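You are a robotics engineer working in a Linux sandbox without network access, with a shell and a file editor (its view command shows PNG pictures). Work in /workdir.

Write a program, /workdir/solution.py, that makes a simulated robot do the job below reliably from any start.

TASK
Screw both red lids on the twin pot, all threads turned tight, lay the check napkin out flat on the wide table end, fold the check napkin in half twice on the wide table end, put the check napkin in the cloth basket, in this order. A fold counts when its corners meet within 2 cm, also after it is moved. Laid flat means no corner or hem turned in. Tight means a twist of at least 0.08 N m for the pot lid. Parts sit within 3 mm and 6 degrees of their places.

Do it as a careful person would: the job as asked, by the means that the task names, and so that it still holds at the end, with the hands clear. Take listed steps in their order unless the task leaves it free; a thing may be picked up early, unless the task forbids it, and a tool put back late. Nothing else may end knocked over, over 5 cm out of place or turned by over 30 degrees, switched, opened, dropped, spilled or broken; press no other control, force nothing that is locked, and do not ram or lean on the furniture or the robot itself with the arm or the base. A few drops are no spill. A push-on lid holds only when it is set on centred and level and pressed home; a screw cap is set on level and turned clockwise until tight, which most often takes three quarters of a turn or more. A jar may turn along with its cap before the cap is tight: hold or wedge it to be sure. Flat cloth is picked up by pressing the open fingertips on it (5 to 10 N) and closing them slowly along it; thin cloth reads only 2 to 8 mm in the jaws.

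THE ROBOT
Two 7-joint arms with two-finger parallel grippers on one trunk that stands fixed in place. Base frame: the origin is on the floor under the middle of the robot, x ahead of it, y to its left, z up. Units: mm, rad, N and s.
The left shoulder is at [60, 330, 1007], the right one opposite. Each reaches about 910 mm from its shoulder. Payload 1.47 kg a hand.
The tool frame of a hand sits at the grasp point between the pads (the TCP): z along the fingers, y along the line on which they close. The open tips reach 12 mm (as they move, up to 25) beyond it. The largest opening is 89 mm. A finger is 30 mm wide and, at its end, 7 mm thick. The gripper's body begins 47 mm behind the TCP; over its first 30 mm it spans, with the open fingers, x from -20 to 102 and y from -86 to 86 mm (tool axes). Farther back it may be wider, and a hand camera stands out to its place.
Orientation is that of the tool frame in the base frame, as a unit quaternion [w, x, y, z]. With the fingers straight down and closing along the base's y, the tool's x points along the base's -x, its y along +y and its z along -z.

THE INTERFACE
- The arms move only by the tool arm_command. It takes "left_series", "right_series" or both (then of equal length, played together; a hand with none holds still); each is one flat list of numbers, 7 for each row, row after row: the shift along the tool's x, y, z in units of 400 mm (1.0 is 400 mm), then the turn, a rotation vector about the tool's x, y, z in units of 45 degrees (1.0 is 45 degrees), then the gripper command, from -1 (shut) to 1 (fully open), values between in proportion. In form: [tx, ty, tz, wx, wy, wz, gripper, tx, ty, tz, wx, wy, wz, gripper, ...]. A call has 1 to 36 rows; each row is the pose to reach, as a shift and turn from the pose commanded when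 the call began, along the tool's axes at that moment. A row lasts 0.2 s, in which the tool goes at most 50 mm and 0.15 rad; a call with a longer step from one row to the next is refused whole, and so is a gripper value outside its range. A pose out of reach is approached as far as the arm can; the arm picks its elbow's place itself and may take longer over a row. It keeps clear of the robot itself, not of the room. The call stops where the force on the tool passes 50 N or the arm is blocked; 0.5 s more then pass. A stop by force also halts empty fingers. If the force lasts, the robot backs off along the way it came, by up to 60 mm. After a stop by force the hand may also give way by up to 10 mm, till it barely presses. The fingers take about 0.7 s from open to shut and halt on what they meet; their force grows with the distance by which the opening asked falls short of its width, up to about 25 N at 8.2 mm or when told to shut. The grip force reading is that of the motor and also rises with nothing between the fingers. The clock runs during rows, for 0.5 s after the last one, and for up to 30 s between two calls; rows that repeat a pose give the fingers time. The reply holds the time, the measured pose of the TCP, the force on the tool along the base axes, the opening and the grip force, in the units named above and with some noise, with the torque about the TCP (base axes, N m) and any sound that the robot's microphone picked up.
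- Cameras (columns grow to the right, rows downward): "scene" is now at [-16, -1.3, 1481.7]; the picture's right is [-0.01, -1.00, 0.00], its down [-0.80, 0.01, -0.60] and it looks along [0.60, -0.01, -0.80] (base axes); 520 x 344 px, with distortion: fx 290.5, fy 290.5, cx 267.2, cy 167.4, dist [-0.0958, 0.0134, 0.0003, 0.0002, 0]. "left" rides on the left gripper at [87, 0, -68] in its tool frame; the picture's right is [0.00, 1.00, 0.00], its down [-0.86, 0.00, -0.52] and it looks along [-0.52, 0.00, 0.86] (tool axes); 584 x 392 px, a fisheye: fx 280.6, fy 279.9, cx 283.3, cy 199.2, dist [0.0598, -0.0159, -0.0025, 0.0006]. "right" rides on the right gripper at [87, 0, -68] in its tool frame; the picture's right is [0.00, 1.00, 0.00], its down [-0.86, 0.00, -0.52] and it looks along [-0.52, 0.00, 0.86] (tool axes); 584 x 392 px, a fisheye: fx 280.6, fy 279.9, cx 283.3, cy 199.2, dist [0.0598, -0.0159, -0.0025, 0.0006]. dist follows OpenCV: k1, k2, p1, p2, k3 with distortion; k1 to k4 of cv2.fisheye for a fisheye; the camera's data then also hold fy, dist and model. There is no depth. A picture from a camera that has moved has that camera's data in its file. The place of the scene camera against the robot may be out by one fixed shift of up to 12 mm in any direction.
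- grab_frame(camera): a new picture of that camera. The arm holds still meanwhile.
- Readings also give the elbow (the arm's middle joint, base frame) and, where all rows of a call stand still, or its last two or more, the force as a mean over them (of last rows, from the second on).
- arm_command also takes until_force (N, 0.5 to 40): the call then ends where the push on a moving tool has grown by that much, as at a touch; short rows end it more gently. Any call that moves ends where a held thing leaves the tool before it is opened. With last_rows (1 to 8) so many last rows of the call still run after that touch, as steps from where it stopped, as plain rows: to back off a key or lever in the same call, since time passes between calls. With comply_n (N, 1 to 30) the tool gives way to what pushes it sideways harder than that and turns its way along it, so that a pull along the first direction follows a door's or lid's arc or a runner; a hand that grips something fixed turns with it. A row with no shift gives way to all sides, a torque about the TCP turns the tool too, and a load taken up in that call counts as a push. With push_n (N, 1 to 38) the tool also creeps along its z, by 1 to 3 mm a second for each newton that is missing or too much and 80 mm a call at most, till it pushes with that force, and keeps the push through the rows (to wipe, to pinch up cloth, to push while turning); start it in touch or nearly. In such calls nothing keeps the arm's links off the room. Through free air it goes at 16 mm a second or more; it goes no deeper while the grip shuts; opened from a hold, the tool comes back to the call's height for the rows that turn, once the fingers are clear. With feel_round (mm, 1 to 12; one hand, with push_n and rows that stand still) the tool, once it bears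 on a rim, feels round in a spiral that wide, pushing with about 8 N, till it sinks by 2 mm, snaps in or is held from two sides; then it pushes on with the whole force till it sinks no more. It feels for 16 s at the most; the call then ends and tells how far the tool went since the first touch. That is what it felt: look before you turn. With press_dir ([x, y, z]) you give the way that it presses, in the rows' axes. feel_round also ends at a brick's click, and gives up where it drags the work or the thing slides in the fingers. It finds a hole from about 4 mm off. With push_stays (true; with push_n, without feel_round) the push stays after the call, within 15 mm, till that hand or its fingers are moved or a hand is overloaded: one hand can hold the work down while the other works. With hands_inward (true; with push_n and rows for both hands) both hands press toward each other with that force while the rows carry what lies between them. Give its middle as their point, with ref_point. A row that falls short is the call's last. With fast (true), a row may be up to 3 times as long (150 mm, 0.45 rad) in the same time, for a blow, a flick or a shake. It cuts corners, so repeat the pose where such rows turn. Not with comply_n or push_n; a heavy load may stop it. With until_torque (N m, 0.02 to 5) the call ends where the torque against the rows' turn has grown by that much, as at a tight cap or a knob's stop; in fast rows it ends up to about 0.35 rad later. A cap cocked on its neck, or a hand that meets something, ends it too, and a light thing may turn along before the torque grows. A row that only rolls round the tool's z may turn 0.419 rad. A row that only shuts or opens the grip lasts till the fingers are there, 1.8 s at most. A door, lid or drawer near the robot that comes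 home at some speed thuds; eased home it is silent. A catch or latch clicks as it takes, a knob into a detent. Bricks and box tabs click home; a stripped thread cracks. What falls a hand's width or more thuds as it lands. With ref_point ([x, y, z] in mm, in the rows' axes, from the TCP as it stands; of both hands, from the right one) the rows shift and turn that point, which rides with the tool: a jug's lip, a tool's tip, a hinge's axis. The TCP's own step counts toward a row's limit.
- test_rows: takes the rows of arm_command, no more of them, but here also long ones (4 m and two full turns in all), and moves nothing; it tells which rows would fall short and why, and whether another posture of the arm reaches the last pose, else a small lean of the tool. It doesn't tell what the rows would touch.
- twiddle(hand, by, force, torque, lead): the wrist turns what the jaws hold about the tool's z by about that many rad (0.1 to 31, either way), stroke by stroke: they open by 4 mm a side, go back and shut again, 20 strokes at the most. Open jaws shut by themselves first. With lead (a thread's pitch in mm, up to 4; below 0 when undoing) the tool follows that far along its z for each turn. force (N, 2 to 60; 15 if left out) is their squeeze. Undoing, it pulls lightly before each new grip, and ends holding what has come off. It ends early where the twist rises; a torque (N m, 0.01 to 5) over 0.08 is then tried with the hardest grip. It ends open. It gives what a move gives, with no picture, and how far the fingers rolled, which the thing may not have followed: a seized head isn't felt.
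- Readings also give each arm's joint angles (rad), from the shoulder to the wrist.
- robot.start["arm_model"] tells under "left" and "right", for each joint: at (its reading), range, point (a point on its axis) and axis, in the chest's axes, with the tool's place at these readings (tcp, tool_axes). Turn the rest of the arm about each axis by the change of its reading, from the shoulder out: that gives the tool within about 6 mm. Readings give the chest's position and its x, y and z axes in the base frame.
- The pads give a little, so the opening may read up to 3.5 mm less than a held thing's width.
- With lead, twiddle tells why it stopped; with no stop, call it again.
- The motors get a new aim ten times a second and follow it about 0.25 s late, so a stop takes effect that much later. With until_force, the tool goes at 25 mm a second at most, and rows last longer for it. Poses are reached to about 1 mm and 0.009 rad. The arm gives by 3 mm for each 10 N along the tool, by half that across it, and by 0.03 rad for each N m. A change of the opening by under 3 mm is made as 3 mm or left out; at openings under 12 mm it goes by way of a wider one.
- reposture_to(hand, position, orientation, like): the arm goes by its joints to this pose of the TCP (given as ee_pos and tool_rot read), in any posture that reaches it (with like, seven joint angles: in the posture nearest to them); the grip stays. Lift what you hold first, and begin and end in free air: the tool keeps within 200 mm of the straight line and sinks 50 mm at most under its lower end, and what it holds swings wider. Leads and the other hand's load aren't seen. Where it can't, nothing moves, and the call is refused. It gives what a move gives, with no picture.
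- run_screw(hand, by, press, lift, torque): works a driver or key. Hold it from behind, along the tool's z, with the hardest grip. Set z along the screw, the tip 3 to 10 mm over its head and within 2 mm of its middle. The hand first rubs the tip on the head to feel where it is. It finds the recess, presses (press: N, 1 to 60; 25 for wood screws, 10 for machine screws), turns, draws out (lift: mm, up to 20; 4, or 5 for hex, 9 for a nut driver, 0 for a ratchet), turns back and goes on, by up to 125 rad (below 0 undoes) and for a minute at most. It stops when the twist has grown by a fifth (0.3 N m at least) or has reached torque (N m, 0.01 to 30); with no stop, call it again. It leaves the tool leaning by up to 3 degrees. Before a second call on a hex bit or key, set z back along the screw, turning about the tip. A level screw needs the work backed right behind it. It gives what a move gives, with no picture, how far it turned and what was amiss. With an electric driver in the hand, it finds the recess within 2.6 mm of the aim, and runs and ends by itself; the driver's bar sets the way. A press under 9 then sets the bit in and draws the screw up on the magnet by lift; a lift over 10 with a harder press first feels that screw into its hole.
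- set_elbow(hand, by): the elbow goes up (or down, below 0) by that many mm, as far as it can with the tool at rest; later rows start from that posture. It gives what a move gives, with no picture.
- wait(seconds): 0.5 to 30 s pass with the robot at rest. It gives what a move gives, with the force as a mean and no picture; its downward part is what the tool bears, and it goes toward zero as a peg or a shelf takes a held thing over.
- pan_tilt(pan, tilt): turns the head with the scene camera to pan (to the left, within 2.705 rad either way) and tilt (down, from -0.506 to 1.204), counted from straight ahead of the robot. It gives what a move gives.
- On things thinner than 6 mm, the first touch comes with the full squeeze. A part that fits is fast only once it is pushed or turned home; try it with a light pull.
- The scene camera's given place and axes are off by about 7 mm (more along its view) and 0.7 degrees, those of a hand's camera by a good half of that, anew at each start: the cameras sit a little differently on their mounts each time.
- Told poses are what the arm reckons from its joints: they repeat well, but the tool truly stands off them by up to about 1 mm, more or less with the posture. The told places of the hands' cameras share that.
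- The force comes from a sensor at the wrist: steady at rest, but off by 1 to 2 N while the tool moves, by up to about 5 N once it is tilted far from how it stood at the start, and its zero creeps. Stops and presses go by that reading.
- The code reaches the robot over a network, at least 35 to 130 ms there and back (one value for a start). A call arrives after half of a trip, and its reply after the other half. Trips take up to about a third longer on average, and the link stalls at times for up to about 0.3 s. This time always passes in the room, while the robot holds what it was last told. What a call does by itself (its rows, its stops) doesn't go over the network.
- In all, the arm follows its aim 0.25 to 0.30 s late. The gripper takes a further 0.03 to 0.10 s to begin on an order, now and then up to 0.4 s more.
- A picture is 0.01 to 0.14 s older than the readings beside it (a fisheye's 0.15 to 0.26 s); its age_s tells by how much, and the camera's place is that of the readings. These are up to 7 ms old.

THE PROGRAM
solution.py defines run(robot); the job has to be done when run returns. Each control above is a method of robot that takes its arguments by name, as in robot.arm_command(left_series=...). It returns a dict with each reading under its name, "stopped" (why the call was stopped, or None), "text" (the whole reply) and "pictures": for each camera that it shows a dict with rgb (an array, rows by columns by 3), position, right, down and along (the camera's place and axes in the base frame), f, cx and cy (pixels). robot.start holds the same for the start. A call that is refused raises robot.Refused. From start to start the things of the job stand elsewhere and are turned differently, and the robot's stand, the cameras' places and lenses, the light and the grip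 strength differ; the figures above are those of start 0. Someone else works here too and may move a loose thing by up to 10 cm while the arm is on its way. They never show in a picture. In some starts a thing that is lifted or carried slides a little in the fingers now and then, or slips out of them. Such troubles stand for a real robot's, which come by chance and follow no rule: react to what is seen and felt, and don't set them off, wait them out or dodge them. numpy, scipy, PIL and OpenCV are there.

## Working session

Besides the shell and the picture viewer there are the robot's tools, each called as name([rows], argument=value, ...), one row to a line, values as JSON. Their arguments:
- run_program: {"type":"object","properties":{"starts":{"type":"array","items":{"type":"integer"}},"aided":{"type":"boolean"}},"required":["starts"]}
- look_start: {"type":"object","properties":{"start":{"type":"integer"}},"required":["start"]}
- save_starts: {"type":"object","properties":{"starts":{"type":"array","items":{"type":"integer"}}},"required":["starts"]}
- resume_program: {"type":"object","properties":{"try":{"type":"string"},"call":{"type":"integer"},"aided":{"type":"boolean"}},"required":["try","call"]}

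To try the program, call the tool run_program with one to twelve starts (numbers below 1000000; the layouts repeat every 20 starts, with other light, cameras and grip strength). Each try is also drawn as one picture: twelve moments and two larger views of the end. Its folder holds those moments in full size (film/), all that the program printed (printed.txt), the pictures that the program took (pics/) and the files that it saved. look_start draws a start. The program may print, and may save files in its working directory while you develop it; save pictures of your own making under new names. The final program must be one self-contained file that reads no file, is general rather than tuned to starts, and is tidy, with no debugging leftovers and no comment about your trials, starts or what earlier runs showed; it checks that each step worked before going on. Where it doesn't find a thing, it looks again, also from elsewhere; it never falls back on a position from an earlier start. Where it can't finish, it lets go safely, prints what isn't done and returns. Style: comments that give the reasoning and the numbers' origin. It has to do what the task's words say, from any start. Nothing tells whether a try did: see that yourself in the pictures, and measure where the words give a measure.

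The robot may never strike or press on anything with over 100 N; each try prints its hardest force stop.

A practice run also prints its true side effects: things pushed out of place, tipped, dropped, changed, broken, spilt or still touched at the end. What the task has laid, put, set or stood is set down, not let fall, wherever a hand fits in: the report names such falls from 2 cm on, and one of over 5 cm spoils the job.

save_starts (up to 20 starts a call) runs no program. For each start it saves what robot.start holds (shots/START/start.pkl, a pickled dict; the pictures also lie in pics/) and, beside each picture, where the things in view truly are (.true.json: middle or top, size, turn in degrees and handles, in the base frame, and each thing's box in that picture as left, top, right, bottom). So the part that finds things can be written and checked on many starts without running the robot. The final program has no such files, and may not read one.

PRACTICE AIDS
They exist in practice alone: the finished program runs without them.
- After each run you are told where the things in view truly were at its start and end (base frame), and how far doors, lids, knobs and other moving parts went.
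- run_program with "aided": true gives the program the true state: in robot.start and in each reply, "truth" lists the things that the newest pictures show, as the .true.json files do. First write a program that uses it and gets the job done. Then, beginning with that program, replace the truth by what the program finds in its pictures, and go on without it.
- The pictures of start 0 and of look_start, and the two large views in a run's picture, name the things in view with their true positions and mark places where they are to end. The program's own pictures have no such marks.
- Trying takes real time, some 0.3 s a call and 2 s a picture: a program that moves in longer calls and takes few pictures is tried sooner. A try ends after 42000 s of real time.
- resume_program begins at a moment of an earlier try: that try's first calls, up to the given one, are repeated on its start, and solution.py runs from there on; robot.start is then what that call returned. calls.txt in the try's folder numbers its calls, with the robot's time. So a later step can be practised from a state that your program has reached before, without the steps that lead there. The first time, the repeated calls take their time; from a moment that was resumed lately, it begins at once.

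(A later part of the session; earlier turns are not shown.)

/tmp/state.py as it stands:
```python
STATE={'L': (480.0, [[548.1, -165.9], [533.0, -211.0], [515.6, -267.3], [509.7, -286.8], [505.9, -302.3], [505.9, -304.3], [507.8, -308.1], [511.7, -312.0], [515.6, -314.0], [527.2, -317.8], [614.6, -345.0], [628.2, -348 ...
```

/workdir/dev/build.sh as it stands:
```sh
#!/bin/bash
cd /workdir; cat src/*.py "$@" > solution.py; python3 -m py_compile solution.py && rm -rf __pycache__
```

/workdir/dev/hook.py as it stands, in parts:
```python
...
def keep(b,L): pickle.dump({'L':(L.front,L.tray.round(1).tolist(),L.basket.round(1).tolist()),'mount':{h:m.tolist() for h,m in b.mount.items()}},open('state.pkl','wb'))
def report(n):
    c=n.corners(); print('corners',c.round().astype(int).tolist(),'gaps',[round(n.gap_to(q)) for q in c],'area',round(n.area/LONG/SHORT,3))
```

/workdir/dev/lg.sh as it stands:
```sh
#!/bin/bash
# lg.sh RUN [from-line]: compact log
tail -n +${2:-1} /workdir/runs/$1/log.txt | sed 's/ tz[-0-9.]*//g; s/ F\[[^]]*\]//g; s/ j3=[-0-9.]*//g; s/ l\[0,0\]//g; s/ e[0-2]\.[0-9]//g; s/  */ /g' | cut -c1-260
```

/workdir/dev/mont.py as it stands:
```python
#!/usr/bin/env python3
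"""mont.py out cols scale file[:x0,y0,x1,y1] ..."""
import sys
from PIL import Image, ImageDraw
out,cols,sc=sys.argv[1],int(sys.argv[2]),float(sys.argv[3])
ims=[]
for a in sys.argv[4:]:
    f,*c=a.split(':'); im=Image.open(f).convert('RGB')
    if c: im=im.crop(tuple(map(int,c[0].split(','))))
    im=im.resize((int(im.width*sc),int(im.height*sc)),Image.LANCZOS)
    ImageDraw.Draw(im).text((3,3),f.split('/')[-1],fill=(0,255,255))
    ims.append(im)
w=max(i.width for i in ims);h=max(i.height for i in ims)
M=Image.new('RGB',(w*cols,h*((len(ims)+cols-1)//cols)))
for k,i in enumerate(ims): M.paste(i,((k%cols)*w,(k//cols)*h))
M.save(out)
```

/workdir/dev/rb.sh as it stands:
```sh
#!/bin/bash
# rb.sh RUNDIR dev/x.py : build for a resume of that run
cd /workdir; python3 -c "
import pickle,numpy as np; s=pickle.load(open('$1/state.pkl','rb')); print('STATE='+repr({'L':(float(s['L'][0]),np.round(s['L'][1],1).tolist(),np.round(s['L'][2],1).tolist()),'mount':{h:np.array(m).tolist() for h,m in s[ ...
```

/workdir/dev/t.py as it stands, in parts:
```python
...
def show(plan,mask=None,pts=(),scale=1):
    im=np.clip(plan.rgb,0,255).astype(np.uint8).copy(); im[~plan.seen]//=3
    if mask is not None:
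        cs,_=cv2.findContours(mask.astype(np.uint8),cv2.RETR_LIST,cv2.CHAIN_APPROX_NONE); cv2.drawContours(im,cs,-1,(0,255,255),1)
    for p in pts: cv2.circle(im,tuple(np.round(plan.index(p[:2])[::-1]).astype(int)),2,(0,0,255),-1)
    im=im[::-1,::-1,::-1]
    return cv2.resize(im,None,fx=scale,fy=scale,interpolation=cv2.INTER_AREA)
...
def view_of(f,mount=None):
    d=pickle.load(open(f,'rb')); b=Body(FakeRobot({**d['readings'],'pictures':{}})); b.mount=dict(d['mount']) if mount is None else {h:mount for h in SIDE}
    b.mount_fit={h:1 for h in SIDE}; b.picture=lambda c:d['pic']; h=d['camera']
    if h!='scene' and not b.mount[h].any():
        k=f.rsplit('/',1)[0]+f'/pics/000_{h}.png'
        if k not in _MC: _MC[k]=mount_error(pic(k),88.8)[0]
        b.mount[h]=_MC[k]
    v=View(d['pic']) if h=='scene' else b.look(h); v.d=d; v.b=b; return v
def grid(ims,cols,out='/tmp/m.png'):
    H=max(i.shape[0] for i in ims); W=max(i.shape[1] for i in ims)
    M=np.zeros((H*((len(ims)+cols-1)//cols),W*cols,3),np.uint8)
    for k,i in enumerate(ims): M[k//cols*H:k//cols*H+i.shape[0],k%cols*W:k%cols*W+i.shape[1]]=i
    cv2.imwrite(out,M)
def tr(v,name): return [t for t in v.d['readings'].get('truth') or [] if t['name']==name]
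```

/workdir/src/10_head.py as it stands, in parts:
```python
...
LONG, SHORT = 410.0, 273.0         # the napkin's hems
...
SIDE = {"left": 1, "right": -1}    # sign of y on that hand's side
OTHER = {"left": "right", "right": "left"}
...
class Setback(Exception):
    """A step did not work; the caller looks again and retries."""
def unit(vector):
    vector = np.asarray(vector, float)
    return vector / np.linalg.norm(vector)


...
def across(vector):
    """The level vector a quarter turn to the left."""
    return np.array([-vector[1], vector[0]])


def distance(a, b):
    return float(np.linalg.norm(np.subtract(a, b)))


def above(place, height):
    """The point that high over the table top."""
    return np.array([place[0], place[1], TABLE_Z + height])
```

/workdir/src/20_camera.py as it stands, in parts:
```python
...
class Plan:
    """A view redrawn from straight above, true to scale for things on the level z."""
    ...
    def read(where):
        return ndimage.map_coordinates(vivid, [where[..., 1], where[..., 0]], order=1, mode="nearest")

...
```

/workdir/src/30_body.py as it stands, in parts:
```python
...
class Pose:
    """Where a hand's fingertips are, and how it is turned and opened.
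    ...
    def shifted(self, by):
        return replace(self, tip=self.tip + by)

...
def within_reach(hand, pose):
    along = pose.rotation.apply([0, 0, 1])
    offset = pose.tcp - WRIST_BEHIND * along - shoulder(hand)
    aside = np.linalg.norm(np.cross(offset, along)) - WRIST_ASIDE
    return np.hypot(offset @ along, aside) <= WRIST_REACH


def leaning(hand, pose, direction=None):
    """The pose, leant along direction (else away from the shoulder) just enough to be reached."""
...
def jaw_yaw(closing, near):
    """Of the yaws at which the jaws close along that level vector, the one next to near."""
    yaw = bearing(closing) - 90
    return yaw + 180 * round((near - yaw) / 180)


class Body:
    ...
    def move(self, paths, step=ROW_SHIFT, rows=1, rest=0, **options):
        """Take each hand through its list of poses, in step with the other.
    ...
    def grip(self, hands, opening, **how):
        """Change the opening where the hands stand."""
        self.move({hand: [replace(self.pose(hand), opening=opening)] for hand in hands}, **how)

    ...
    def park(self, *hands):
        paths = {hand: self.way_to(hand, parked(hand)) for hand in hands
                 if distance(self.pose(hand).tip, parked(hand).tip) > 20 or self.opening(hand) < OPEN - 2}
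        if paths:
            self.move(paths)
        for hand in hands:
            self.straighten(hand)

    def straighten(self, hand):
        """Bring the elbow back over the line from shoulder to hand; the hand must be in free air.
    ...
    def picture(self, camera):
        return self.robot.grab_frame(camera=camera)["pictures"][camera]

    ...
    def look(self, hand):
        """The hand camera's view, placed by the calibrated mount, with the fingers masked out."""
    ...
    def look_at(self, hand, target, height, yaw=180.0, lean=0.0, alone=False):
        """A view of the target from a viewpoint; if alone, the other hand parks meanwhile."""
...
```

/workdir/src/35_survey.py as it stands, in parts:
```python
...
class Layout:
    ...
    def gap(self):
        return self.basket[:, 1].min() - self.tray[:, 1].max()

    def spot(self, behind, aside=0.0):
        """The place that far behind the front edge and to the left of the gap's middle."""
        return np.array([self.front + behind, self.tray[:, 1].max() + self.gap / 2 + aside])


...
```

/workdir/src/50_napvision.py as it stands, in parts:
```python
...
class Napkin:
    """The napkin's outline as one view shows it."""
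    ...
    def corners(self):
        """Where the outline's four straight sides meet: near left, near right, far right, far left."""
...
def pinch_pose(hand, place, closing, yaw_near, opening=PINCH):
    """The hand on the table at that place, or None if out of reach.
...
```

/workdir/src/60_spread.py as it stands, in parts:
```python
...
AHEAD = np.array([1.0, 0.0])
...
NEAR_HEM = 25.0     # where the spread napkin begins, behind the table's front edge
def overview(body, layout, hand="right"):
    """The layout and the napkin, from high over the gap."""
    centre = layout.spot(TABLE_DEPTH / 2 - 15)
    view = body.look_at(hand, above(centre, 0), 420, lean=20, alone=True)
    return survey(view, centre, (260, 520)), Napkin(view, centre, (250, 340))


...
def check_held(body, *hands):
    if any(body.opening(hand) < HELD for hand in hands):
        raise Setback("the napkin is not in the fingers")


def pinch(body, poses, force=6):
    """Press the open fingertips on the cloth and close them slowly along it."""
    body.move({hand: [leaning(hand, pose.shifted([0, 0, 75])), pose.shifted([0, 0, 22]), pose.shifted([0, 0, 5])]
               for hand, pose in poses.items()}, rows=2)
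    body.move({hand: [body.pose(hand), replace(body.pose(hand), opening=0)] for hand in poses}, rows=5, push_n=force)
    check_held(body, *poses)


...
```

resume_program(try="018_start9", call=61, aided=true)

```text
start 9: the program crashed; ended at 180 s after 8 calls; force stops 0; side effects: cover cloth is still touched; picture: runs/024_start9/film.png
truly, at the start (base frame, mm): twin pot middle [683.0, -279.0, 759.0], turned -107.0 degrees; pot lid middle [595.0, -206.0, 731.0], turned -107.0 degrees; pot lid middle [569.0, -292.0, 731.0], turned -107.0 degrees; check napkin middle [681.0, 71.0, 739.0], its own corners [[618.0, 124.0, 724.0], [660.0, -10.0, 731.0], [633.0, -40.0, 738.0], [725.0, 144.0, 721.0]], 30% lying open; wide table end top [665.0, 50.0, 720.0], turned 90.0 degrees; cloth basket top [616.0, 481.0, 724.0], turned -97.0 degrees; dish cloth middle [581.0, -551.0, 723.0], its own corners [[644.0, -607.0, 721.0], [645.0, -600.0, 723.0], [642.0, -600.0, 724.0], [639.0, -605.0, 725.0]], 27% lying open; food container middle [760.0, -540.0, 746.0], turned 94.0 degrees
truly, at the end (base frame, mm): twin pot middle [683.0, -279.0, 759.0], turned -107.0 degrees; pot lid middle [595.0, -206.0, 731.0], turned -107.0 degrees; pot lid middle [569.0, -292.0, 731.0], turned -107.0 degrees; check napkin middle [594.0, -113.0, 848.0], its own corners [[654.0, -100.0, 744.0], [646.0, -116.0, 744.0], [655.0, -115.0, 749.0], [666.0, -90.0, 762.0]], 6% lying open; wide table end top [665.0, 50.0, 720.0], turned 90.0 degrees; cloth basket top [616.0, 481.0, 724.0], turned -97.0 degrees; pot tray middle [630.0, -263.0, 726.0], turned -107.0 degrees
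Traceback (most recent call last):
  File "solution.py", line 957, in run
    go((0,D+12),(y0,D+12),step=30,rest=3)
    ~~^^^^^^^^^^^^^^^^^^^^^^^^^^^^^^^^^^^
  File "solution.py", line 955, in go
    def go(*st,**k): b.move({h:[P[h].shifted([*(a*along),z]) for a,z in st] for h in SIDE},**k)
                     ~~~~~~^^^^^^^^^^^^^^^^^^^^^^^^^^^^^^^^^^^^^^^^^^^^^^^^^^^^^^^^^^^^^^^^^^^^
  File "solution.py", line 376, in move
    raise Setback(stopped)
<run_path>.Setback: the arm fell short
```

```bash
cd /workdir && dev/lg.sh 024_start9; ls runs/024_start9/pics
```

```text
#1 pic right
#2 t=156.1 reposture right [-1.758, -0.719, 2.121, 1.208, 0.429, 1.21, 0.497] [0.77, 0.513, -0.007, 1.211, -0.26, 1.18, 0.84] 
#3 t=160.4 reposture left [2.253, 0.639, -2.704, 2.499, 0.269, 1.243, -0.614] [-0.347, -0.572, -0.007, 2.506, -0.01, 1.206, -0.346] 
#4 t=166.3 R[535,-26,155] y361 l[20,0] op40.8 | [[651,300,721],[648,-109,721],[656,-114,721],[654,294,721]] top746 o0.5
#5 t=169.9 L[640,94,9] y180 l[8,0] op42.2 R[536,93,10] y361 l[20,0] op40.8 | [[651,300,721],[648,-109,721],[656,-114,721],[654,294,721]] top746 o0.5
#6 t=175.5 L[641,94,4] y180 l[9,0] e5.3 op3.1 R[540,95,6] y360 l[20,0] e5.7 op2.4 {'push_n': 4} | [[655,284,721],[650,-96,721],[656,-97,721],[660,273,721]] top739 o0.46
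#7 t=176.6 L[641,95,60] y180 l[8,0] e4.0 op3.1 R[538,94,61] y360 l[20,0] e5.2 op2.4 | [[658,263,721],[653,-74,721],[659,-75,721],[663,252,721]] top794 o0.42
#8 t=180.3 L[644,-103,221] y180 l[9,0] e17.7 op3.1 R[542,-119,225] y360 l[21,0] op2.4 the arm fell short ['left hand out of reach, approached as far as the arm can: row 14 (row 14: the arm is stretched; short by 18.0 mm and 0.0 rad)'] | [[654,-101,744],[646,-1
088_right.json
088_right.png
089_right.json
089_right.png
```

```bash
cd /workdir && cat > src/70_fold.py <<'E'


# ---------------------------------------------------------------- folding

# A pinch raises a crest. Pinched at both ends of its middle line and lifted, the napkin hangs
# doubled with its corners level, and drawn out along the table it lies folded.

LEFTWARD = np.array([0.0, 1.0])


def in_step(poses):
    """The poses, all leant ahead as far as the farthest needs, so that the hands keep their distance."""
    for extra in range(0, 60, 2):
        leant = {hand: replace(pose, lean=pose.lean + extra * AHEAD) for hand, pose in poses.items()}
        if all(within_reach(hand, pose) for hand, pose in leant.items()):
            return leant
    raise Setback("out of the arms' reach")


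def carry(body, grips, stations, **how):
    """Take the hands from their grips through stations of (level shift, height, further lean)."""
    legs = [in_step({hand: replace(pose, tip=above(pose.tip[:2] + shift, height), lean=np.add(pose.lean, lean))
                     for hand, pose in grips.items()}) for shift, height, lean in stations]
    body.move({hand: [leg[hand] for leg in legs] for hand in grips}, **how)
    check_held(body, *grips)


def lay_doubled(body, grips, depth, start, direction, lean):
    """Lift the crest till the halves hang, that deep, shift it by start and lay it out that way."""
    carry(body, grips, [(0, depth + 12, 0), (start, depth + 12, 0)], step=25, rest=2)
    # The hems first graze the table and bend back. In the end they slide by some 35 mm, which
    # draws all layers taut, so that none lags behind.
    carry(body, grips, [(start + travel * direction, height, -share * lean * direction) for travel, height, share in (
        (30, depth - 25, 0), (depth - 45, 45, 0), (depth - 10, 10 + lean / 5, 0.7), (depth + 20, 6 + lean / 5, 1))], step=16)
    body.grip(grips, 16)
    # Leaving onward tips the crest over to its own side.
    body.move({hand: [leaning(hand, body.pose(hand).shifted([*(25 * direction), rise]), AHEAD) for rise in (22, 80)]
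               for hand in grips}, step=15)


def fold_lengthwise(body, layout, napkin):
    """Fold the flat napkin into a strip that lies along the table's front edge."""
    near_left, near_right, far_right, far_left = napkin.corners()
    ends = {"left": (near_left + far_left) / 2, "right": (near_right + far_right) / 2}
    along = unit(ends["left"] - ends["right"])
    grips = {hand: pinch_pose(hand, end - 20 * SIDE[hand] * along, across(along), 180 + 70 * SIDE[hand])
             for hand, end in ends.items()}
    pinch(body, grips)
    start = (layout.front + NEAR_HEM + SHORT / 2 + 30 - napkin.middle[0]) * AHEAD
    lay_doubled(body, grips, SHORT / 2, start, across(along), 30)


def fold_crosswise(body, layout, napkin):
    """Fold the strip in half. The hands stand one behind the other, their cameras turned outward."""
    near_left, near_right, far_right, far_left = napkin.corners()
    along, hems = unit(far_left + near_left - far_right - near_right), (far_left + far_right) / 2
    # The sweep stays near the robot's middle, where both arms reach, and within the gap.
    middle = layout.spot(0)[1]
    side = 1 if middle > 0 else -1
    start = np.clip(-side * 118, *sorted(middle - side * np.array([65, 190])))
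    far = "left" if side > 0 else "right"
    near = OTHER[far]
    # A wider, lighter pinch takes the lower layer along too. The near hand leans out of the way.
    grips = {far: pinch_pose(far, hems + 17 * across(along), along, 180, 42),
             near: Pose(above(hems + (SHORT / 2 - 15) * across(along), 3), jaw_yaw(along, 180 - 180 * SIDE[near]),
                        -12 * across(along), 42)}
    body.move({hand: [leaning(hand, pose.shifted([0, 150 * SIDE[hand], 130]))] for hand, pose in grips.items()})
    pinch(body, grips, force=4)
    lay_doubled(body, grips, LONG / 2, (start - hems[1]) * LEFTWARD, side * along, 0)
    body.move({hand: [leaning(hand, body.pose(hand).shifted([-30 * (hand == near), 130 * SIDE[hand], 40]))] for hand in SIDE})
E
cat > dev/n4.py <<'E'
def run(robot):
    b,L=start(robot); keep(b,L)
    n=Napkin(b.look('right'),L.spot(165),(250,340))
    b.straighten('right'); b.straighten('left')
    fold_crosswise(b,L,n)
    L,n=overview(b,L); report(n)
    v=b.look_at('right',above(n.middle,10),170,lean=40)
E
dev/rb.sh runs/018_start9 dev/n4.py
```

```text
(no output)
```

resume_program(try="018_start9", call=61, aided=true)

```text
start 9: the program ran to its end; ended at 194 s after 15 calls; force stops 0; side effects: none; picture: runs/025_start9/film.png
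truly, at the start (base frame, mm): twin pot middle [683.0, -279.0, 759.0], turned -107.0 degrees; pot lid middle [595.0, -206.0, 731.0], turned -107.0 degrees; pot lid middle [569.0, -292.0, 731.0], turned -107.0 degrees; check napkin middle [681.0, 71.0, 739.0], its own corners [[618.0, 124.0, 724.0], [660.0, -10.0, 731.0], [633.0, -40.0, 738.0], [725.0, 144.0, 721.0]], 30% lying open; wide table end top [665.0, 50.0, 720.0], turned 90.0 degrees; cloth basket top [616.0, 481.0, 724.0], turned -97.0 degrees; dish cloth middle [581.0, -551.0, 723.0], its own corners [[644.0, -607.0, 721.0], [645.0, -600.0, 723.0], [642.0, -600.0, 724.0], [639.0, -605.0, 725.0]], 27% lying open; food container middle [760.0, -540.0, 746.0], turned 94.0 degrees
truly, at the end (base frame, mm): twin pot middle [683.0, -279.0, 759.0], turned -107.0 degrees; pot lid middle [595.0, -206.0, 731.0], turned -107.0 degrees; pot lid middle [569.0, -292.0, 731.0], turned -107.0 degrees; check napkin middle [585.0, 124.0, 723.0], its own corners [[637.0, 309.0, 721.0], [653.0, -59.0, 721.0], [657.0, -58.0, 721.0], [639.0, 303.0, 721.0]], 45% lying open; wide table end top [665.0, 50.0, 720.0], turned 90.0 degrees; cloth basket top [616.0, 481.0, 724.0], turned -97.0 degrees; cloth basket middle [616.0, 481.0, 737.0], turned -97.0 degrees; pot tray middle [630.0, -263.0, 726.0], turned -107.0 degrees
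corners [[507, 300], [522, -63], [664, -58], [641, 312]] gaps [2, 2, 9, 6] area 0.458
```

```bash
cd /workdir && dev/lg.sh 025_start9; ls runs/025_start9/pics
```

```text
#1 pic right
#2 t=156.1 reposture right [-1.758, -0.719, 2.121, 1.208, 0.429, 1.21, 0.497] [0.763, 0.511, 0.0, 1.215, -0.26, 1.178, 0.834] 
#3 t=160.5 reposture left [2.253, 0.639, -2.704, 2.499, 0.269, 1.243, -0.614] [-0.346, -0.574, -0.01, 2.508, -0.01, 1.204, -0.346] 
#4 t=166.0 L[640,244,130] y180 op42.2 R[535,-57,133] y360 l[12,0] op42.5 | [[651,300,721],[648,-109,721],[656,-114,721],[654,294,721]] top746 o0.5
#5 t=168.2 L[639,94,5] y181 op42.2 R[534,94,9] y361 l[12,0] op42.5 | [[651,300,721],[648,-109,721],[656,-113,721],[654,294,721]] top746 o0.5
#6 t=171.4 L[641,94,4] y181 op5.1 R[537,95,4] y361 l[12,1] e5.9 op2.4 {'push_n': 4} | [[646,284,721],[647,-96,721],[650,-97,721],[647,278,721]] top739 o0.46
#7 t=175.8 L[638,-94,213] y180 l[14,0] e4.5 op41.5 R[534,-94,215] y361 l[26,0] op41.5 | [[646,285,721],[647,-96,721],[650,-97,721],[647,279,721]] top745 o0.46
#8 t=180.6 L[637,133,7] y180 op41.5 R[534,130,5] y360 l[12,0] op41.5 | [[641,299,721],[649,-79,721],[652,-79,721],[643,293,721]] top744 o0.46
#9 t=181.8 L[637,133,6] y180 op16.3 R[534,131,5] y360 l[12,0] op15.6 | [[637,308,721],[648,-67,721],[651,-67,721],[639,302,721]] top743 o0.45
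#10 t=183.9 L[637,157,86] y180 op16.3 R[534,156,85] y360 l[12,0] op15.6 | [[637,309,721],[653,-59,721],[657,-58,721],[639,303,721]] top746 o0.45
#11 t=185.3 L[637,287,126] y180 op16.3 R[503,24,124] y360 l[12,0] op15.6 | [[637,309,721],[653,-59,721],[657,-58,721],[639,303,721]] top746 o0.45
#12 t=191.5 R[589,98,304] y180 l[20,0] op86.4 L[350,440,240] y180 op88.7 | [[637,309,721],[653,-59,721],[657,-58,721],[639,303,721]] top746 o0.45
#13 pic right
PRINT corners [[507, 300], [522, -63], [664, -58], [641, 312]] gaps [2, 2, 9, 6] area 0.458
#14 t=194.2 R[512,121,53] y180 l[40,-1] op86.4 | [[637,309,721],[653,-59,721],[657,-58,721],[639,303,721]] top746 o0.45
#15 pic right
088_right.json
088_right.png
089_right.json
089_right.png
105_right.json
105_right.png
107_right.json
107_right.png
```

```bash
cd /workdir && python3 - <<'E'
s=open('src/70_fold.py').read()
s=s.replace("replace(pose, tip=above(pose.tip[:2] + shift, height), lean=np.add(pose.lean, lean))","Pose(above(pose.tip[:2] + shift, height), pose.yaw, np.add(pose.lean, lean))")
s=s.replace("lean=pose.lean + extra * AHEAD","lean=np.add(pose.lean, extra * AHEAD)")
open('src/70_fold.py','w').write(s)
E
dev/rb.sh runs/018_start9 dev/n4.py
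```

```text
(no output)
```

resume_program(try="018_start9", call=61, aided=true)

```text
start 9: the program ran to its end; ended at 199 s after 15 calls; force stops 0; side effects: none; picture: runs/026_start9/film.png
truly, at the start (base frame, mm): twin pot middle [683.0, -279.0, 759.0], turned -107.0 degrees; pot lid middle [595.0, -206.0, 731.0], turned -107.0 degrees; pot lid middle [569.0, -292.0, 731.0], turned -107.0 degrees; check napkin middle [681.0, 71.0, 739.0], its own corners [[618.0, 124.0, 724.0], [660.0, -10.0, 731.0], [633.0, -40.0, 738.0], [725.0, 144.0, 721.0]], 30% lying open; wide table end top [665.0, 50.0, 720.0], turned 90.0 degrees; cloth basket top [616.0, 481.0, 724.0], turned -97.0 degrees; dish cloth middle [581.0, -551.0, 723.0], its own corners [[644.0, -607.0, 721.0], [645.0, -600.0, 723.0], [642.0, -600.0, 724.0], [639.0, -605.0, 725.0]], 27% lying open; food container middle [760.0, -540.0, 746.0], turned 94.0 degrees
truly, at the end (base frame, mm): twin pot middle [683.0, -279.0, 759.0], turned -107.0 degrees; pot lid middle [595.0, -206.0, 731.0], turned -107.0 degrees; pot lid middle [569.0, -292.0, 731.0], turned -107.0 degrees; check napkin middle [586.0, 49.0, 724.0], its own corners [[648.0, -52.0, 722.0], [643.0, -55.0, 721.0], [653.0, -58.0, 721.0], [651.0, -26.0, 726.0]], 25% lying open; wide table end top [665.0, 50.0, 720.0], turned 90.0 degrees; cloth basket top [616.0, 481.0, 724.0], turned -97.0 degrees; pot tray middle [630.0, -263.0, 726.0], turned -107.0 degrees; cloth basket middle [616.0, 481.0, 737.0], turned -97.0 degrees
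corners [[514, 142], [516, -64], [654, -57], [657, 147]] gaps [4, 2, 4, 6] area 0.258
```

```bash
cd /workdir && dev/lg.sh 026_start9 5; python3 dev/mont.py /tmp/m.png 2 1.2 $(ls runs/026_start9/pics/*right.png | tail -2)
```

```text
#5 t=168.3 L[639,95,5] y180 op42.2 R[535,94,8] y360 l[12,0] op42.5 | [[651,300,721],[648,-109,721],[656,-114,721],[654,294,721]] top746 o0.5
#6 t=176.5 L[641,94,3] y180 e3.2 op8.8 R[538,95,4] y360 l[12,1] e4.8 op2.4 {'push_n': 4} | [[647,284,721],[647,-96,721],[650,-98,721],[649,278,721]] top739 o0.46
#7 t=180.9 L[638,-93,214] y181 l[14,0] e3.4 op2.7 R[534,-94,214] y361 l[26,0] e3.2 op2.4 | [[645,-70,737],[641,-88,735],[655,-88,748],[639,-67,745]] top950 o0.06
#8 t=185.6 L[637,131,8] y181 op2.7 R[533,130,6] y360 l[12,0] op2.4 | [[648,-52,723],[643,-55,721],[652,-60,721],[651,-26,727]] top743 o0.25
#9 t=186.6 L[637,131,6] y181 op16.0 R[533,129,6] y360 l[12,0] op16.3 | [[648,-52,723],[643,-55,721],[652,-60,721],[651,-26,726]] top743 o0.25
#10 t=188.6 L[637,157,85] y181 op16.0 R[534,154,86] y360 l[12,0] op16.3 | [[648,-52,722],[643,-55,721],[653,-58,721],[651,-26,726]] top745 o0.25
#11 t=190.2 L[637,287,126] y181 op16.0 R[504,24,126] y360 l[12,0] op16.3 | [[648,-52,722],[643,-55,721],[653,-58,721],[651,-26,726]] top745 o0.25
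#12 t=196.3 R[590,98,302] y180 l[20,0] op86.4 L[351,439,242] y180 op88.7 | [[648,-52,722],[643,-55,721],[653,-58,721],[651,-26,726]] top745 o0.25
#13 pic right
PRINT corners [[514, 142], [516, -64], [654, -57], [657, 147]] gaps [4, 2, 4, 6] area 0.258
#14 t=199.2 R[513,42,53] y180 l[40,0] op86.4 | [[648,-52,722],[643,-55,721],[653,-58,721],[651,-26,726]] top745 o0.25
#15 pic right
```

View /tmp/m.png

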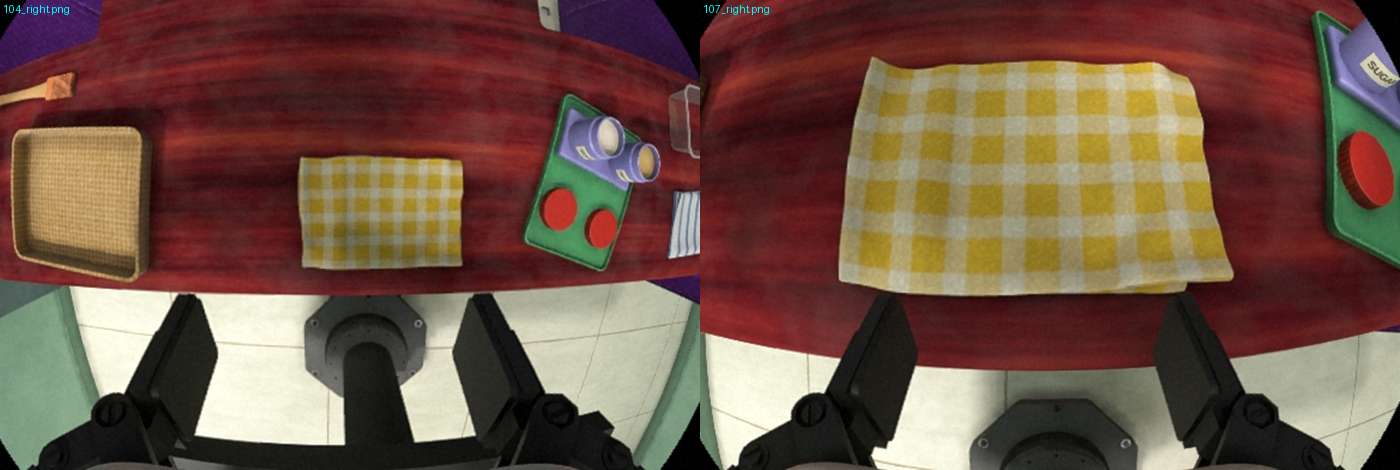

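```bash
cd /workdir; cat > dev/n5.py <<'E'
def run(robot):
    b,L=start(robot); keep(b,L)
    b.look_at('right',above((610,-55),5),140,yaw=90,lean=-32)
    b.look_at('right',above((650,-20),5),170,yaw=135,lean=-25)
    b.look_at('right',above((520,50),5),170,yaw=180,lean=20)
    b.park('right')
    b.look_at('left',above((650,60),5),150,yaw=200,lean=-20)
    b.look_at('left',above((540,100),5),150,yaw=310,lean=-30)
E
dev/rb.sh runs/026_start9 dev/n5.py; tail -3 runs/026_start9/calls.txt
```

```text
74 196.4 s grab_frame
75 199.2 s arm_command
76 199.3 s grab_frame
```

resume_program(try="026_start9", call=74, aided=true)

```text
start 9: the program ran to its end; ended at 223 s after 12 calls; force stops 0; side effects: none; picture: runs/027_start9/film.png
truly, at the start (base frame, mm): twin pot middle [683.0, -279.0, 759.0], turned -107.0 degrees; pot lid middle [595.0, -206.0, 731.0], turned -107.0 degrees; pot lid middle [569.0, -292.0, 731.0], turned -107.0 degrees; check napkin middle [681.0, 71.0, 739.0], its own corners [[618.0, 124.0, 724.0], [660.0, -10.0, 731.0], [633.0, -40.0, 738.0], [725.0, 144.0, 721.0]], 30% lying open; wide table end top [665.0, 50.0, 720.0], turned 90.0 degrees; cloth basket top [616.0, 481.0, 724.0], turned -97.0 degrees; dish cloth middle [581.0, -551.0, 723.0], its own corners [[644.0, -607.0, 721.0], [645.0, -600.0, 723.0], [642.0, -600.0, 724.0], [639.0, -605.0, 725.0]], 27% lying open; food container middle [760.0, -540.0, 746.0], turned 94.0 degrees
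truly, at the end (base frame, mm): twin pot middle [683.0, -279.0, 759.0], turned -107.0 degrees; pot lid middle [595.0, -206.0, 731.0], turned -107.0 degrees; pot lid middle [569.0, -292.0, 731.0], turned -107.0 degrees; check napkin middle [586.0, 49.0, 724.0], its own corners [[648.0, -52.0, 722.0], [643.0, -55.0, 721.0], [653.0, -58.0, 721.0], [651.0, -26.0, 726.0]], 25% lying open; wide table end top [665.0, 50.0, 720.0], turned 90.0 degrees; dish cloth middle [581.0, -551.0, 723.0], its own corners [[644.0, -607.0, 721.0], [645.0, -600.0, 723.0], [642.0, -600.0, 724.0], [639.0, -605.0, 725.0]], 27% lying open; cloth basket middle [616.0, 481.0, 737.0], turned -97.0 degrees; pot tray middle [630.0, -263.0, 726.0], turned -107.0 degrees
```

```bash
cd /workdir && dev/lg.sh 027_start9; python3 dev/mont.py /tmp/m.png 2 1.2 $(ls runs/027_start9/pics/*.png | tail -6)
```

```text
#1 t=201.0 R[610,-107,113] y90 l[0,32] op86.4 | [[648,-52,722],[643,-55,721],[653,-58,721],[651,-26,726]] top745 o0.25
#2 pic right
#3 t=203.9 R[664,-58,124] y135 l[-11,21] op86.4 | [[648,-52,722],[643,-55,721],[653,-58,721],[651,-26,726]] top745 o0.25
#4 pic right
#5 t=207.4 R[468,50,58] y180 l[20,0] op86.4 | [[648,-52,722],[643,-55,721],[653,-58,721],[651,-26,726]] top745 o0.25
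#6 pic right
#7 t=211.7 R[351,-440,238] y180 op86.4 | [[648,-52,722],[643,-55,721],[653,-58,721],[651,-26,726]] top745 o0.25
#8 t=214.2 reposture right [0.609, -0.831, -0.761, 2.473, -0.541, 1.367, 0.157] [-0.351, -0.565, -0.019, 2.508, 0.0, 1.196, -0.368] 
#9 t=217.8 L[640,64,88] y200 l[-11,-10] op88.7 | [[648,-52,722],[643,-55,721],[653,-58,721],[651,-26,726]] top745 o0.25
#10 pic left
#11 t=222.9 L[506,140,118] y310 l[19,-23] op88.7 | [[648,-52,722],[643,-55,721],[653,-58,721],[651,-26,726]] top745 o0.25
#12 pic left
```

View /tmp/m.png

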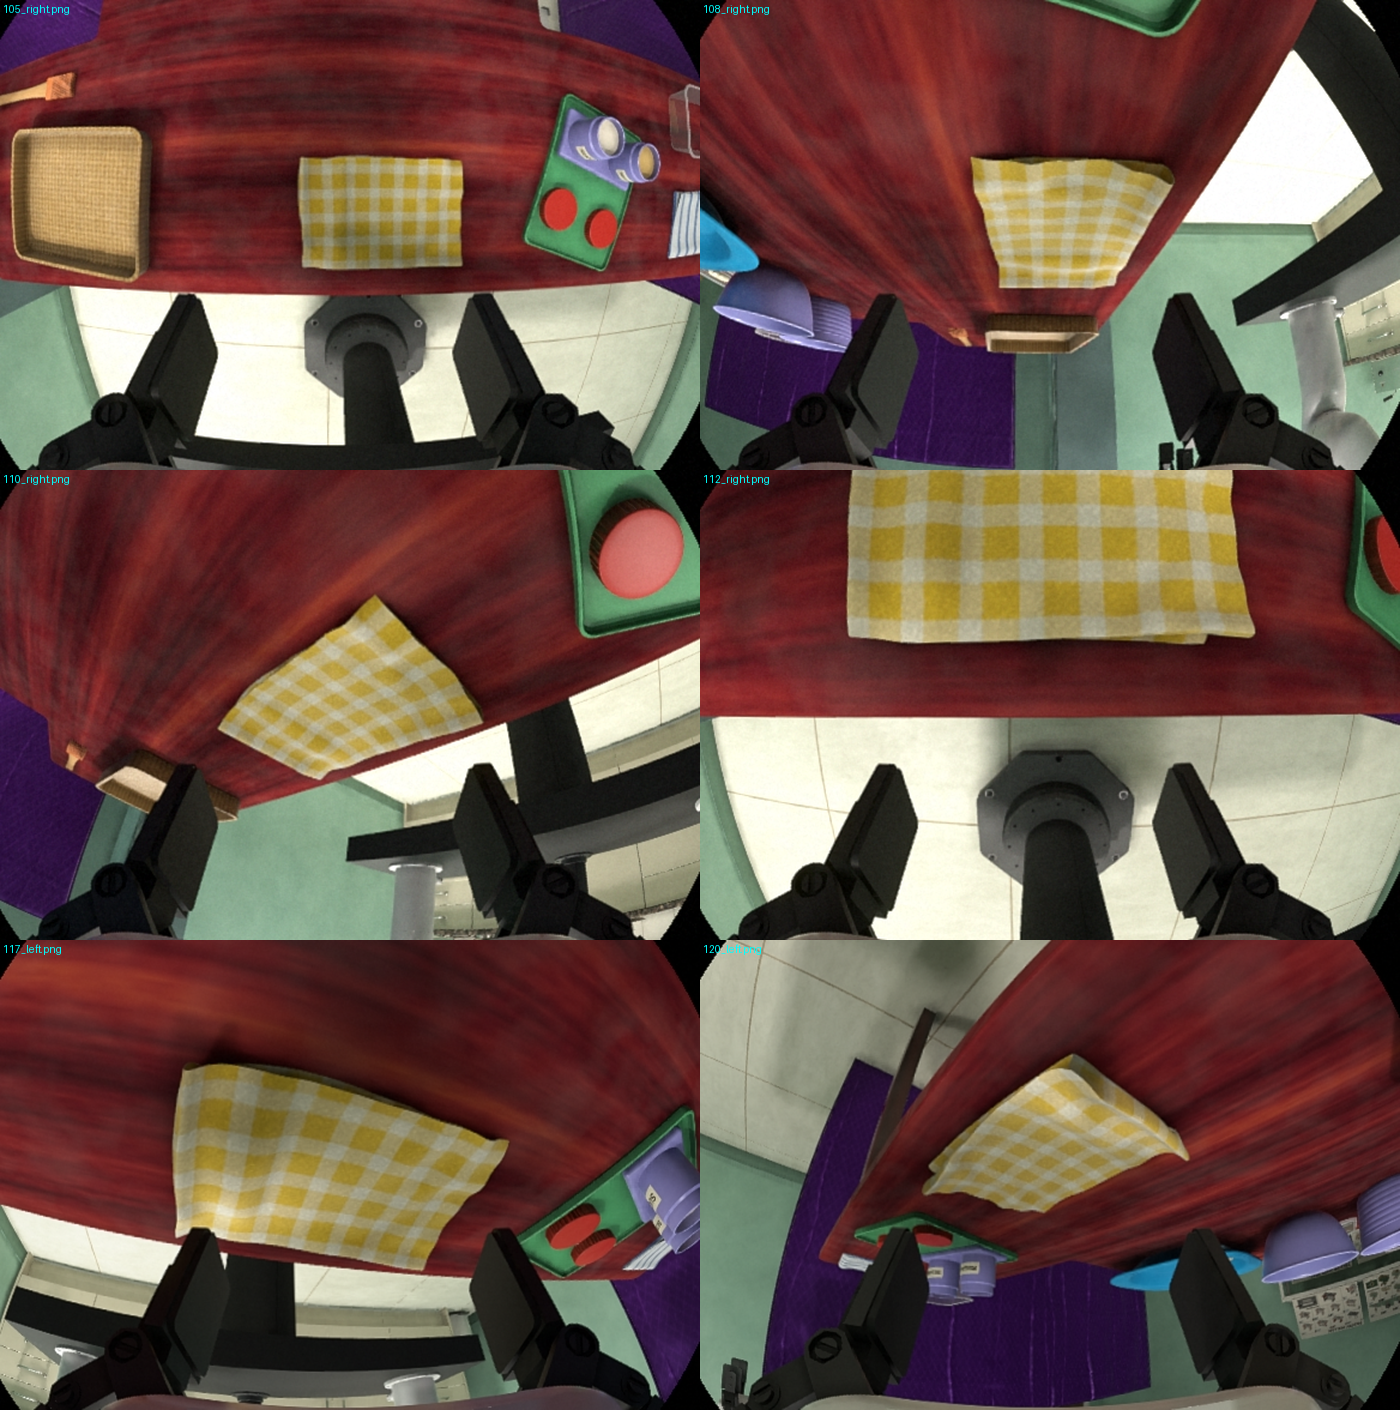

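```bash
cd /workdir && python3 - <<'E'
exec(open('dev/t.py').read())
ims=[]
for f in ['runs/026_start9/v015_right.pkl','runs/027_start9/v002_right.pkl','runs/027_start9/v004_right.pkl','runs/027_start9/v010_left.pkl']:
    v=view_of(f); c=np.array(tr(v,'check napkin')[0]['own_corners'])
    p=Plan(v,(590,40),(90,125),725,0.4); ims.append(show(p,None,c,1))
grid(ims,2)
E
```

```text
(no output)
```

View /tmp/m.png

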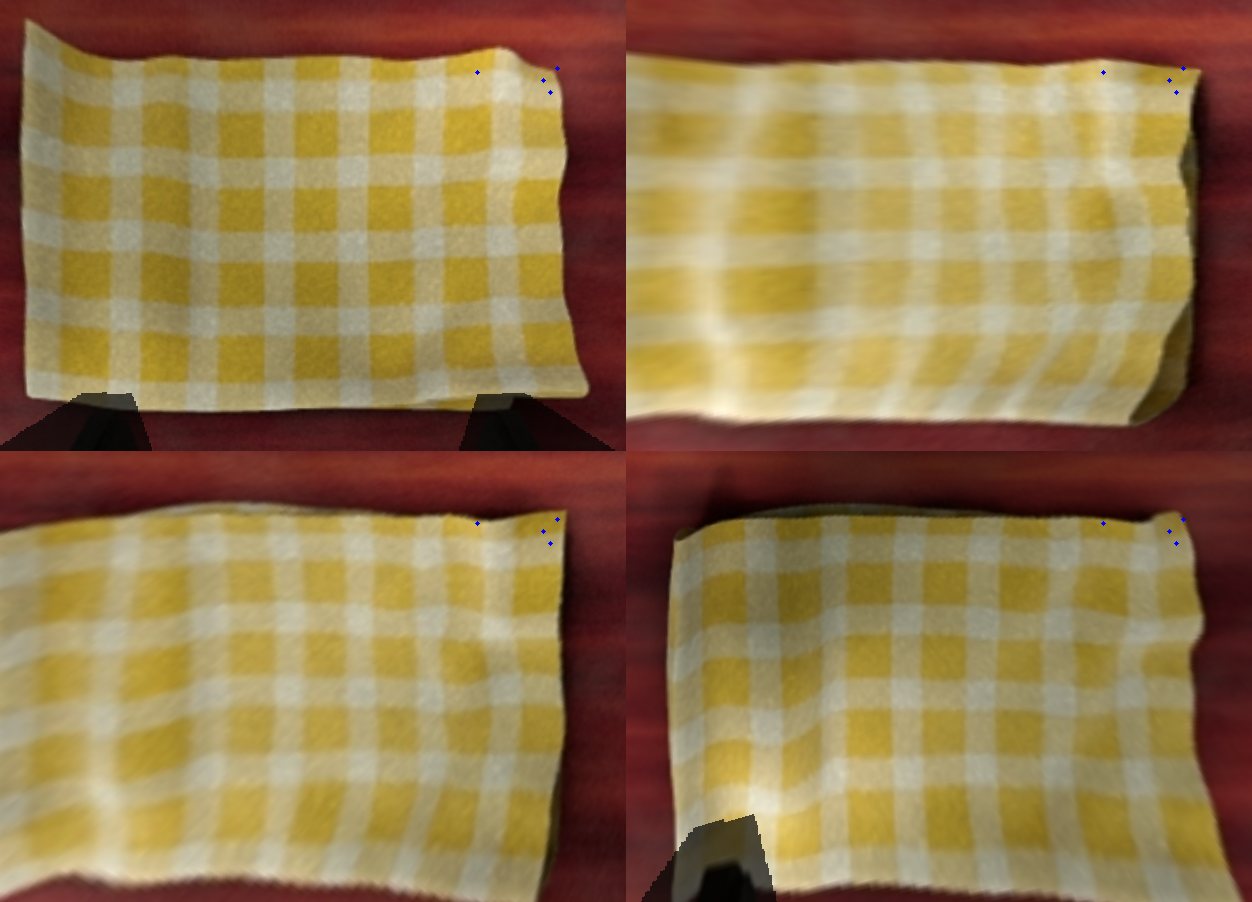

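```bash
cd /workdir && cat > dev/n5.py <<'E'
def run(robot):
    b,L=start(robot); keep(b,L)
    grips={h:b.pose(h) for h in SIDE}
    grips={h:replace(p,lean=np.subtract(p.lean,(14,0))) for h,p in grips.items()}
    D=205
    b.picture('left')
    for tr_,h in ((15,D-8),(30,D-25),(70,D-66),(115,D-113),(D-45,45),(D-10,10),(D+20,6),(D+60,6)):
        carry(b,grips,[(tr_*LEFTWARD,h,0)],step=16); b.picture('left')
E
dev/rb.sh runs/026_start9 dev/n5.py; sed -n 62,72p runs/026_start9/calls.txt
```

```text
62 152.4 s grab_frame
63 156.2 s reposture_to
64 160.5 s reposture_to
65 166.1 s arm_command
66 168.3 s arm_command
67 176.5 s arm_command
68 180.9 s arm_command
69 185.6 s arm_command
70 186.6 s arm_command
71 188.6 s arm_command
72 190.2 s arm_command
```

resume_program(try="026_start9", call=68, aided=true)

```text
start 9: the program ran to its end; ended at 192 s after 17 calls; force stops 0; side effects: cover cloth is still touched; picture: runs/028_start9/film.png
truly, at the start (base frame, mm): twin pot middle [683.0, -279.0, 759.0], turned -107.0 degrees; pot lid middle [595.0, -206.0, 731.0], turned -107.0 degrees; pot lid middle [569.0, -292.0, 731.0], turned -107.0 degrees; check napkin middle [681.0, 71.0, 739.0], its own corners [[618.0, 124.0, 724.0], [660.0, -10.0, 731.0], [633.0, -40.0, 738.0], [725.0, 144.0, 721.0]], 30% lying open; wide table end top [665.0, 50.0, 720.0], turned 90.0 degrees; cloth basket top [616.0, 481.0, 724.0], turned -97.0 degrees; dish cloth middle [581.0, -551.0, 723.0], its own corners [[644.0, -607.0, 721.0], [645.0, -600.0, 723.0], [642.0, -600.0, 724.0], [639.0, -605.0, 725.0]], 27% lying open; food container middle [760.0, -540.0, 746.0], turned 94.0 degrees
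truly, at the end (base frame, mm): twin pot middle [683.0, -279.0, 759.0], turned -107.0 degrees; pot lid middle [595.0, -206.0, 731.0], turned -107.0 degrees; check napkin middle [591.0, 84.0, 724.0], its own corners [[658.0, -6.0, 721.0], [653.0, -15.0, 721.0], [664.0, -6.0, 722.0], [637.0, 39.0, 721.0]], 24% lying open; wide table end top [665.0, 50.0, 720.0], turned 90.0 degrees; cloth basket top [616.0, 481.0, 724.0], turned -97.0 degrees; cloth basket middle [616.0, 481.0, 737.0], turned -97.0 degrees; wide bowl middle [1012.0, 174.0, 761.0], turned 90.0 degrees; ribbed bowl middle [1020.0, 329.0, 761.0], turned 90.0 degrees; pastry brush middle [795.0, 590.0, 726.0], turned -94.0 degrees; pot tray middle [630.0, -263.0, 726.0], turned -107.0 degrees
```

```bash
cd /workdir && dev/lg.sh 028_start9 | grep -v pic; python3 dev/mont.py /tmp/m.png 3 1.0 $(for f in runs/028_start9/pics/*left.png; do echo $f:20,60,480,392; done)
```

```text
#2 t=181.9 L[639,-78,197] y181 l[10,0] op2.7 R[534,-79,197] y361 l[22,0] op2.4 | [[646,-66,721],[641,-85,722],[655,-85,729],[641,-58,727]] top932 o0.06
#4 t=183.0 L[638,-63,180] y181 l[6,0] op2.7 R[534,-64,180] y360 l[18,0] op2.4 | [[646,-75,721],[642,-85,721],[656,-93,724],[641,-73,720]] top914 o0.07
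#6 t=184.5 L[638,-24,139] y181 op2.7 R[534,-24,139] y361 l[12,0] op2.4 | [[647,-73,721],[642,-82,720],[657,-97,721],[642,-58,721]] top872 o0.12
#8 t=186.1 L[639,22,92] y181 op2.7 R[534,21,92] y360 l[12,0] op2.4 | [[647,-73,721],[643,-82,720],[657,-96,721],[646,-54,721]] top825 o0.17
#10 t=187.8 L[639,67,46] y181 op2.7 R[534,67,45] y360 l[12,0] op2.4 | [[647,-73,721],[642,-82,721],[655,-97,721],[646,-47,721]] top779 o0.22
#12 t=189.2 L[639,102,10] y181 op2.7 R[534,101,12] y361 l[12,0] op2.4 | [[651,-77,722],[645,-80,721],[657,-80,726],[644,-27,721]] top745 o0.24
#14 t=190.3 L[638,130,9] y180 e3.5 op3.1 R[534,132,7] y361 l[12,0] op2.4 | [[647,-52,721],[642,-60,721],[654,-52,722],[634,-3,721]] top742 o0.24
#16 t=191.6 L[638,171,6] y180 op3.1 R[536,171,6] y361 l[12,0] op2.4 | [[658,-6,721],[653,-15,721],[664,-6,723],[637,39,721]] top741 o0.24
```

View /tmp/m.png

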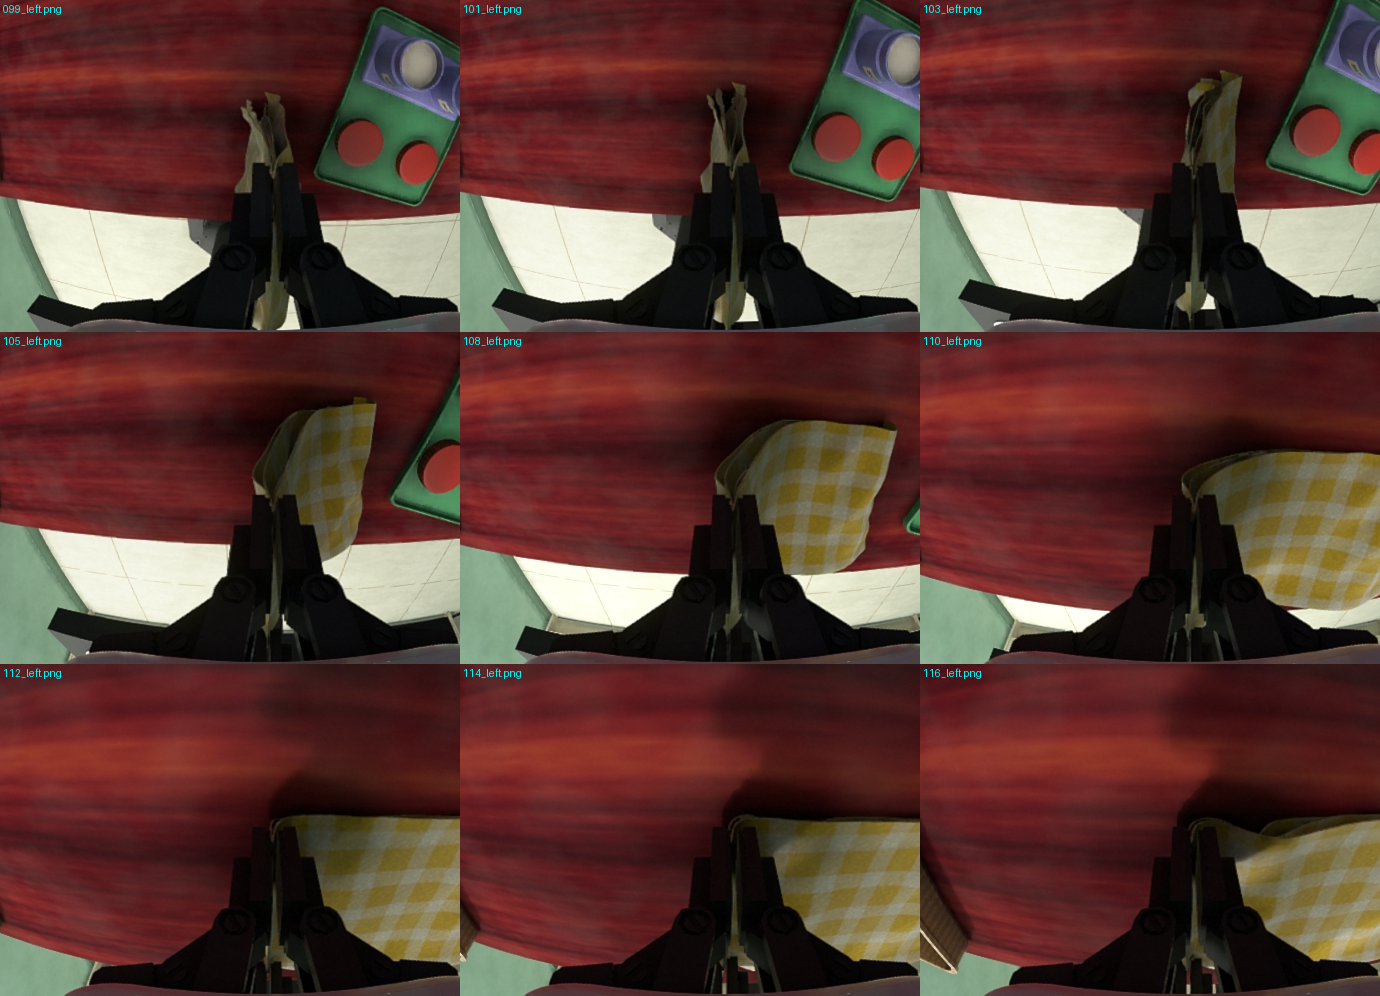

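```bash
cd /workdir; cat > dev/n5.py <<'E'
def run(robot):
    b,L=start(robot); keep(b,L)
    grips={h:b.pose(h) for h in SIDE}
    grips={h:replace(p,lean=np.subtract(p.lean,(14,0))) for h,p in grips.items()}
    D=205
    for tr_,h in ((57,D-20),(112,D-52),(165,97),(221,41),(260,6)):
        carry(b,grips,[(tr_*LEFTWARD,h,0)],step=16); b.picture('left')
    b.grip(grips,16)
    b.move({hand: [leaning(hand, b.pose(hand).shifted([*(25 * LEFTWARD), rise]), AHEAD) for rise in (22, 80)] for hand in grips}, step=15)
    b.move({hand: [leaning(hand, b.pose(hand).shifted([-30 * (hand == 'right'), 130 * SIDE[hand], 40]))] for hand in SIDE})
    L,n=overview(b,L); report(n)
E
dev/rb.sh runs/026_start9 dev/n5.py
```

```text
(no output)
```

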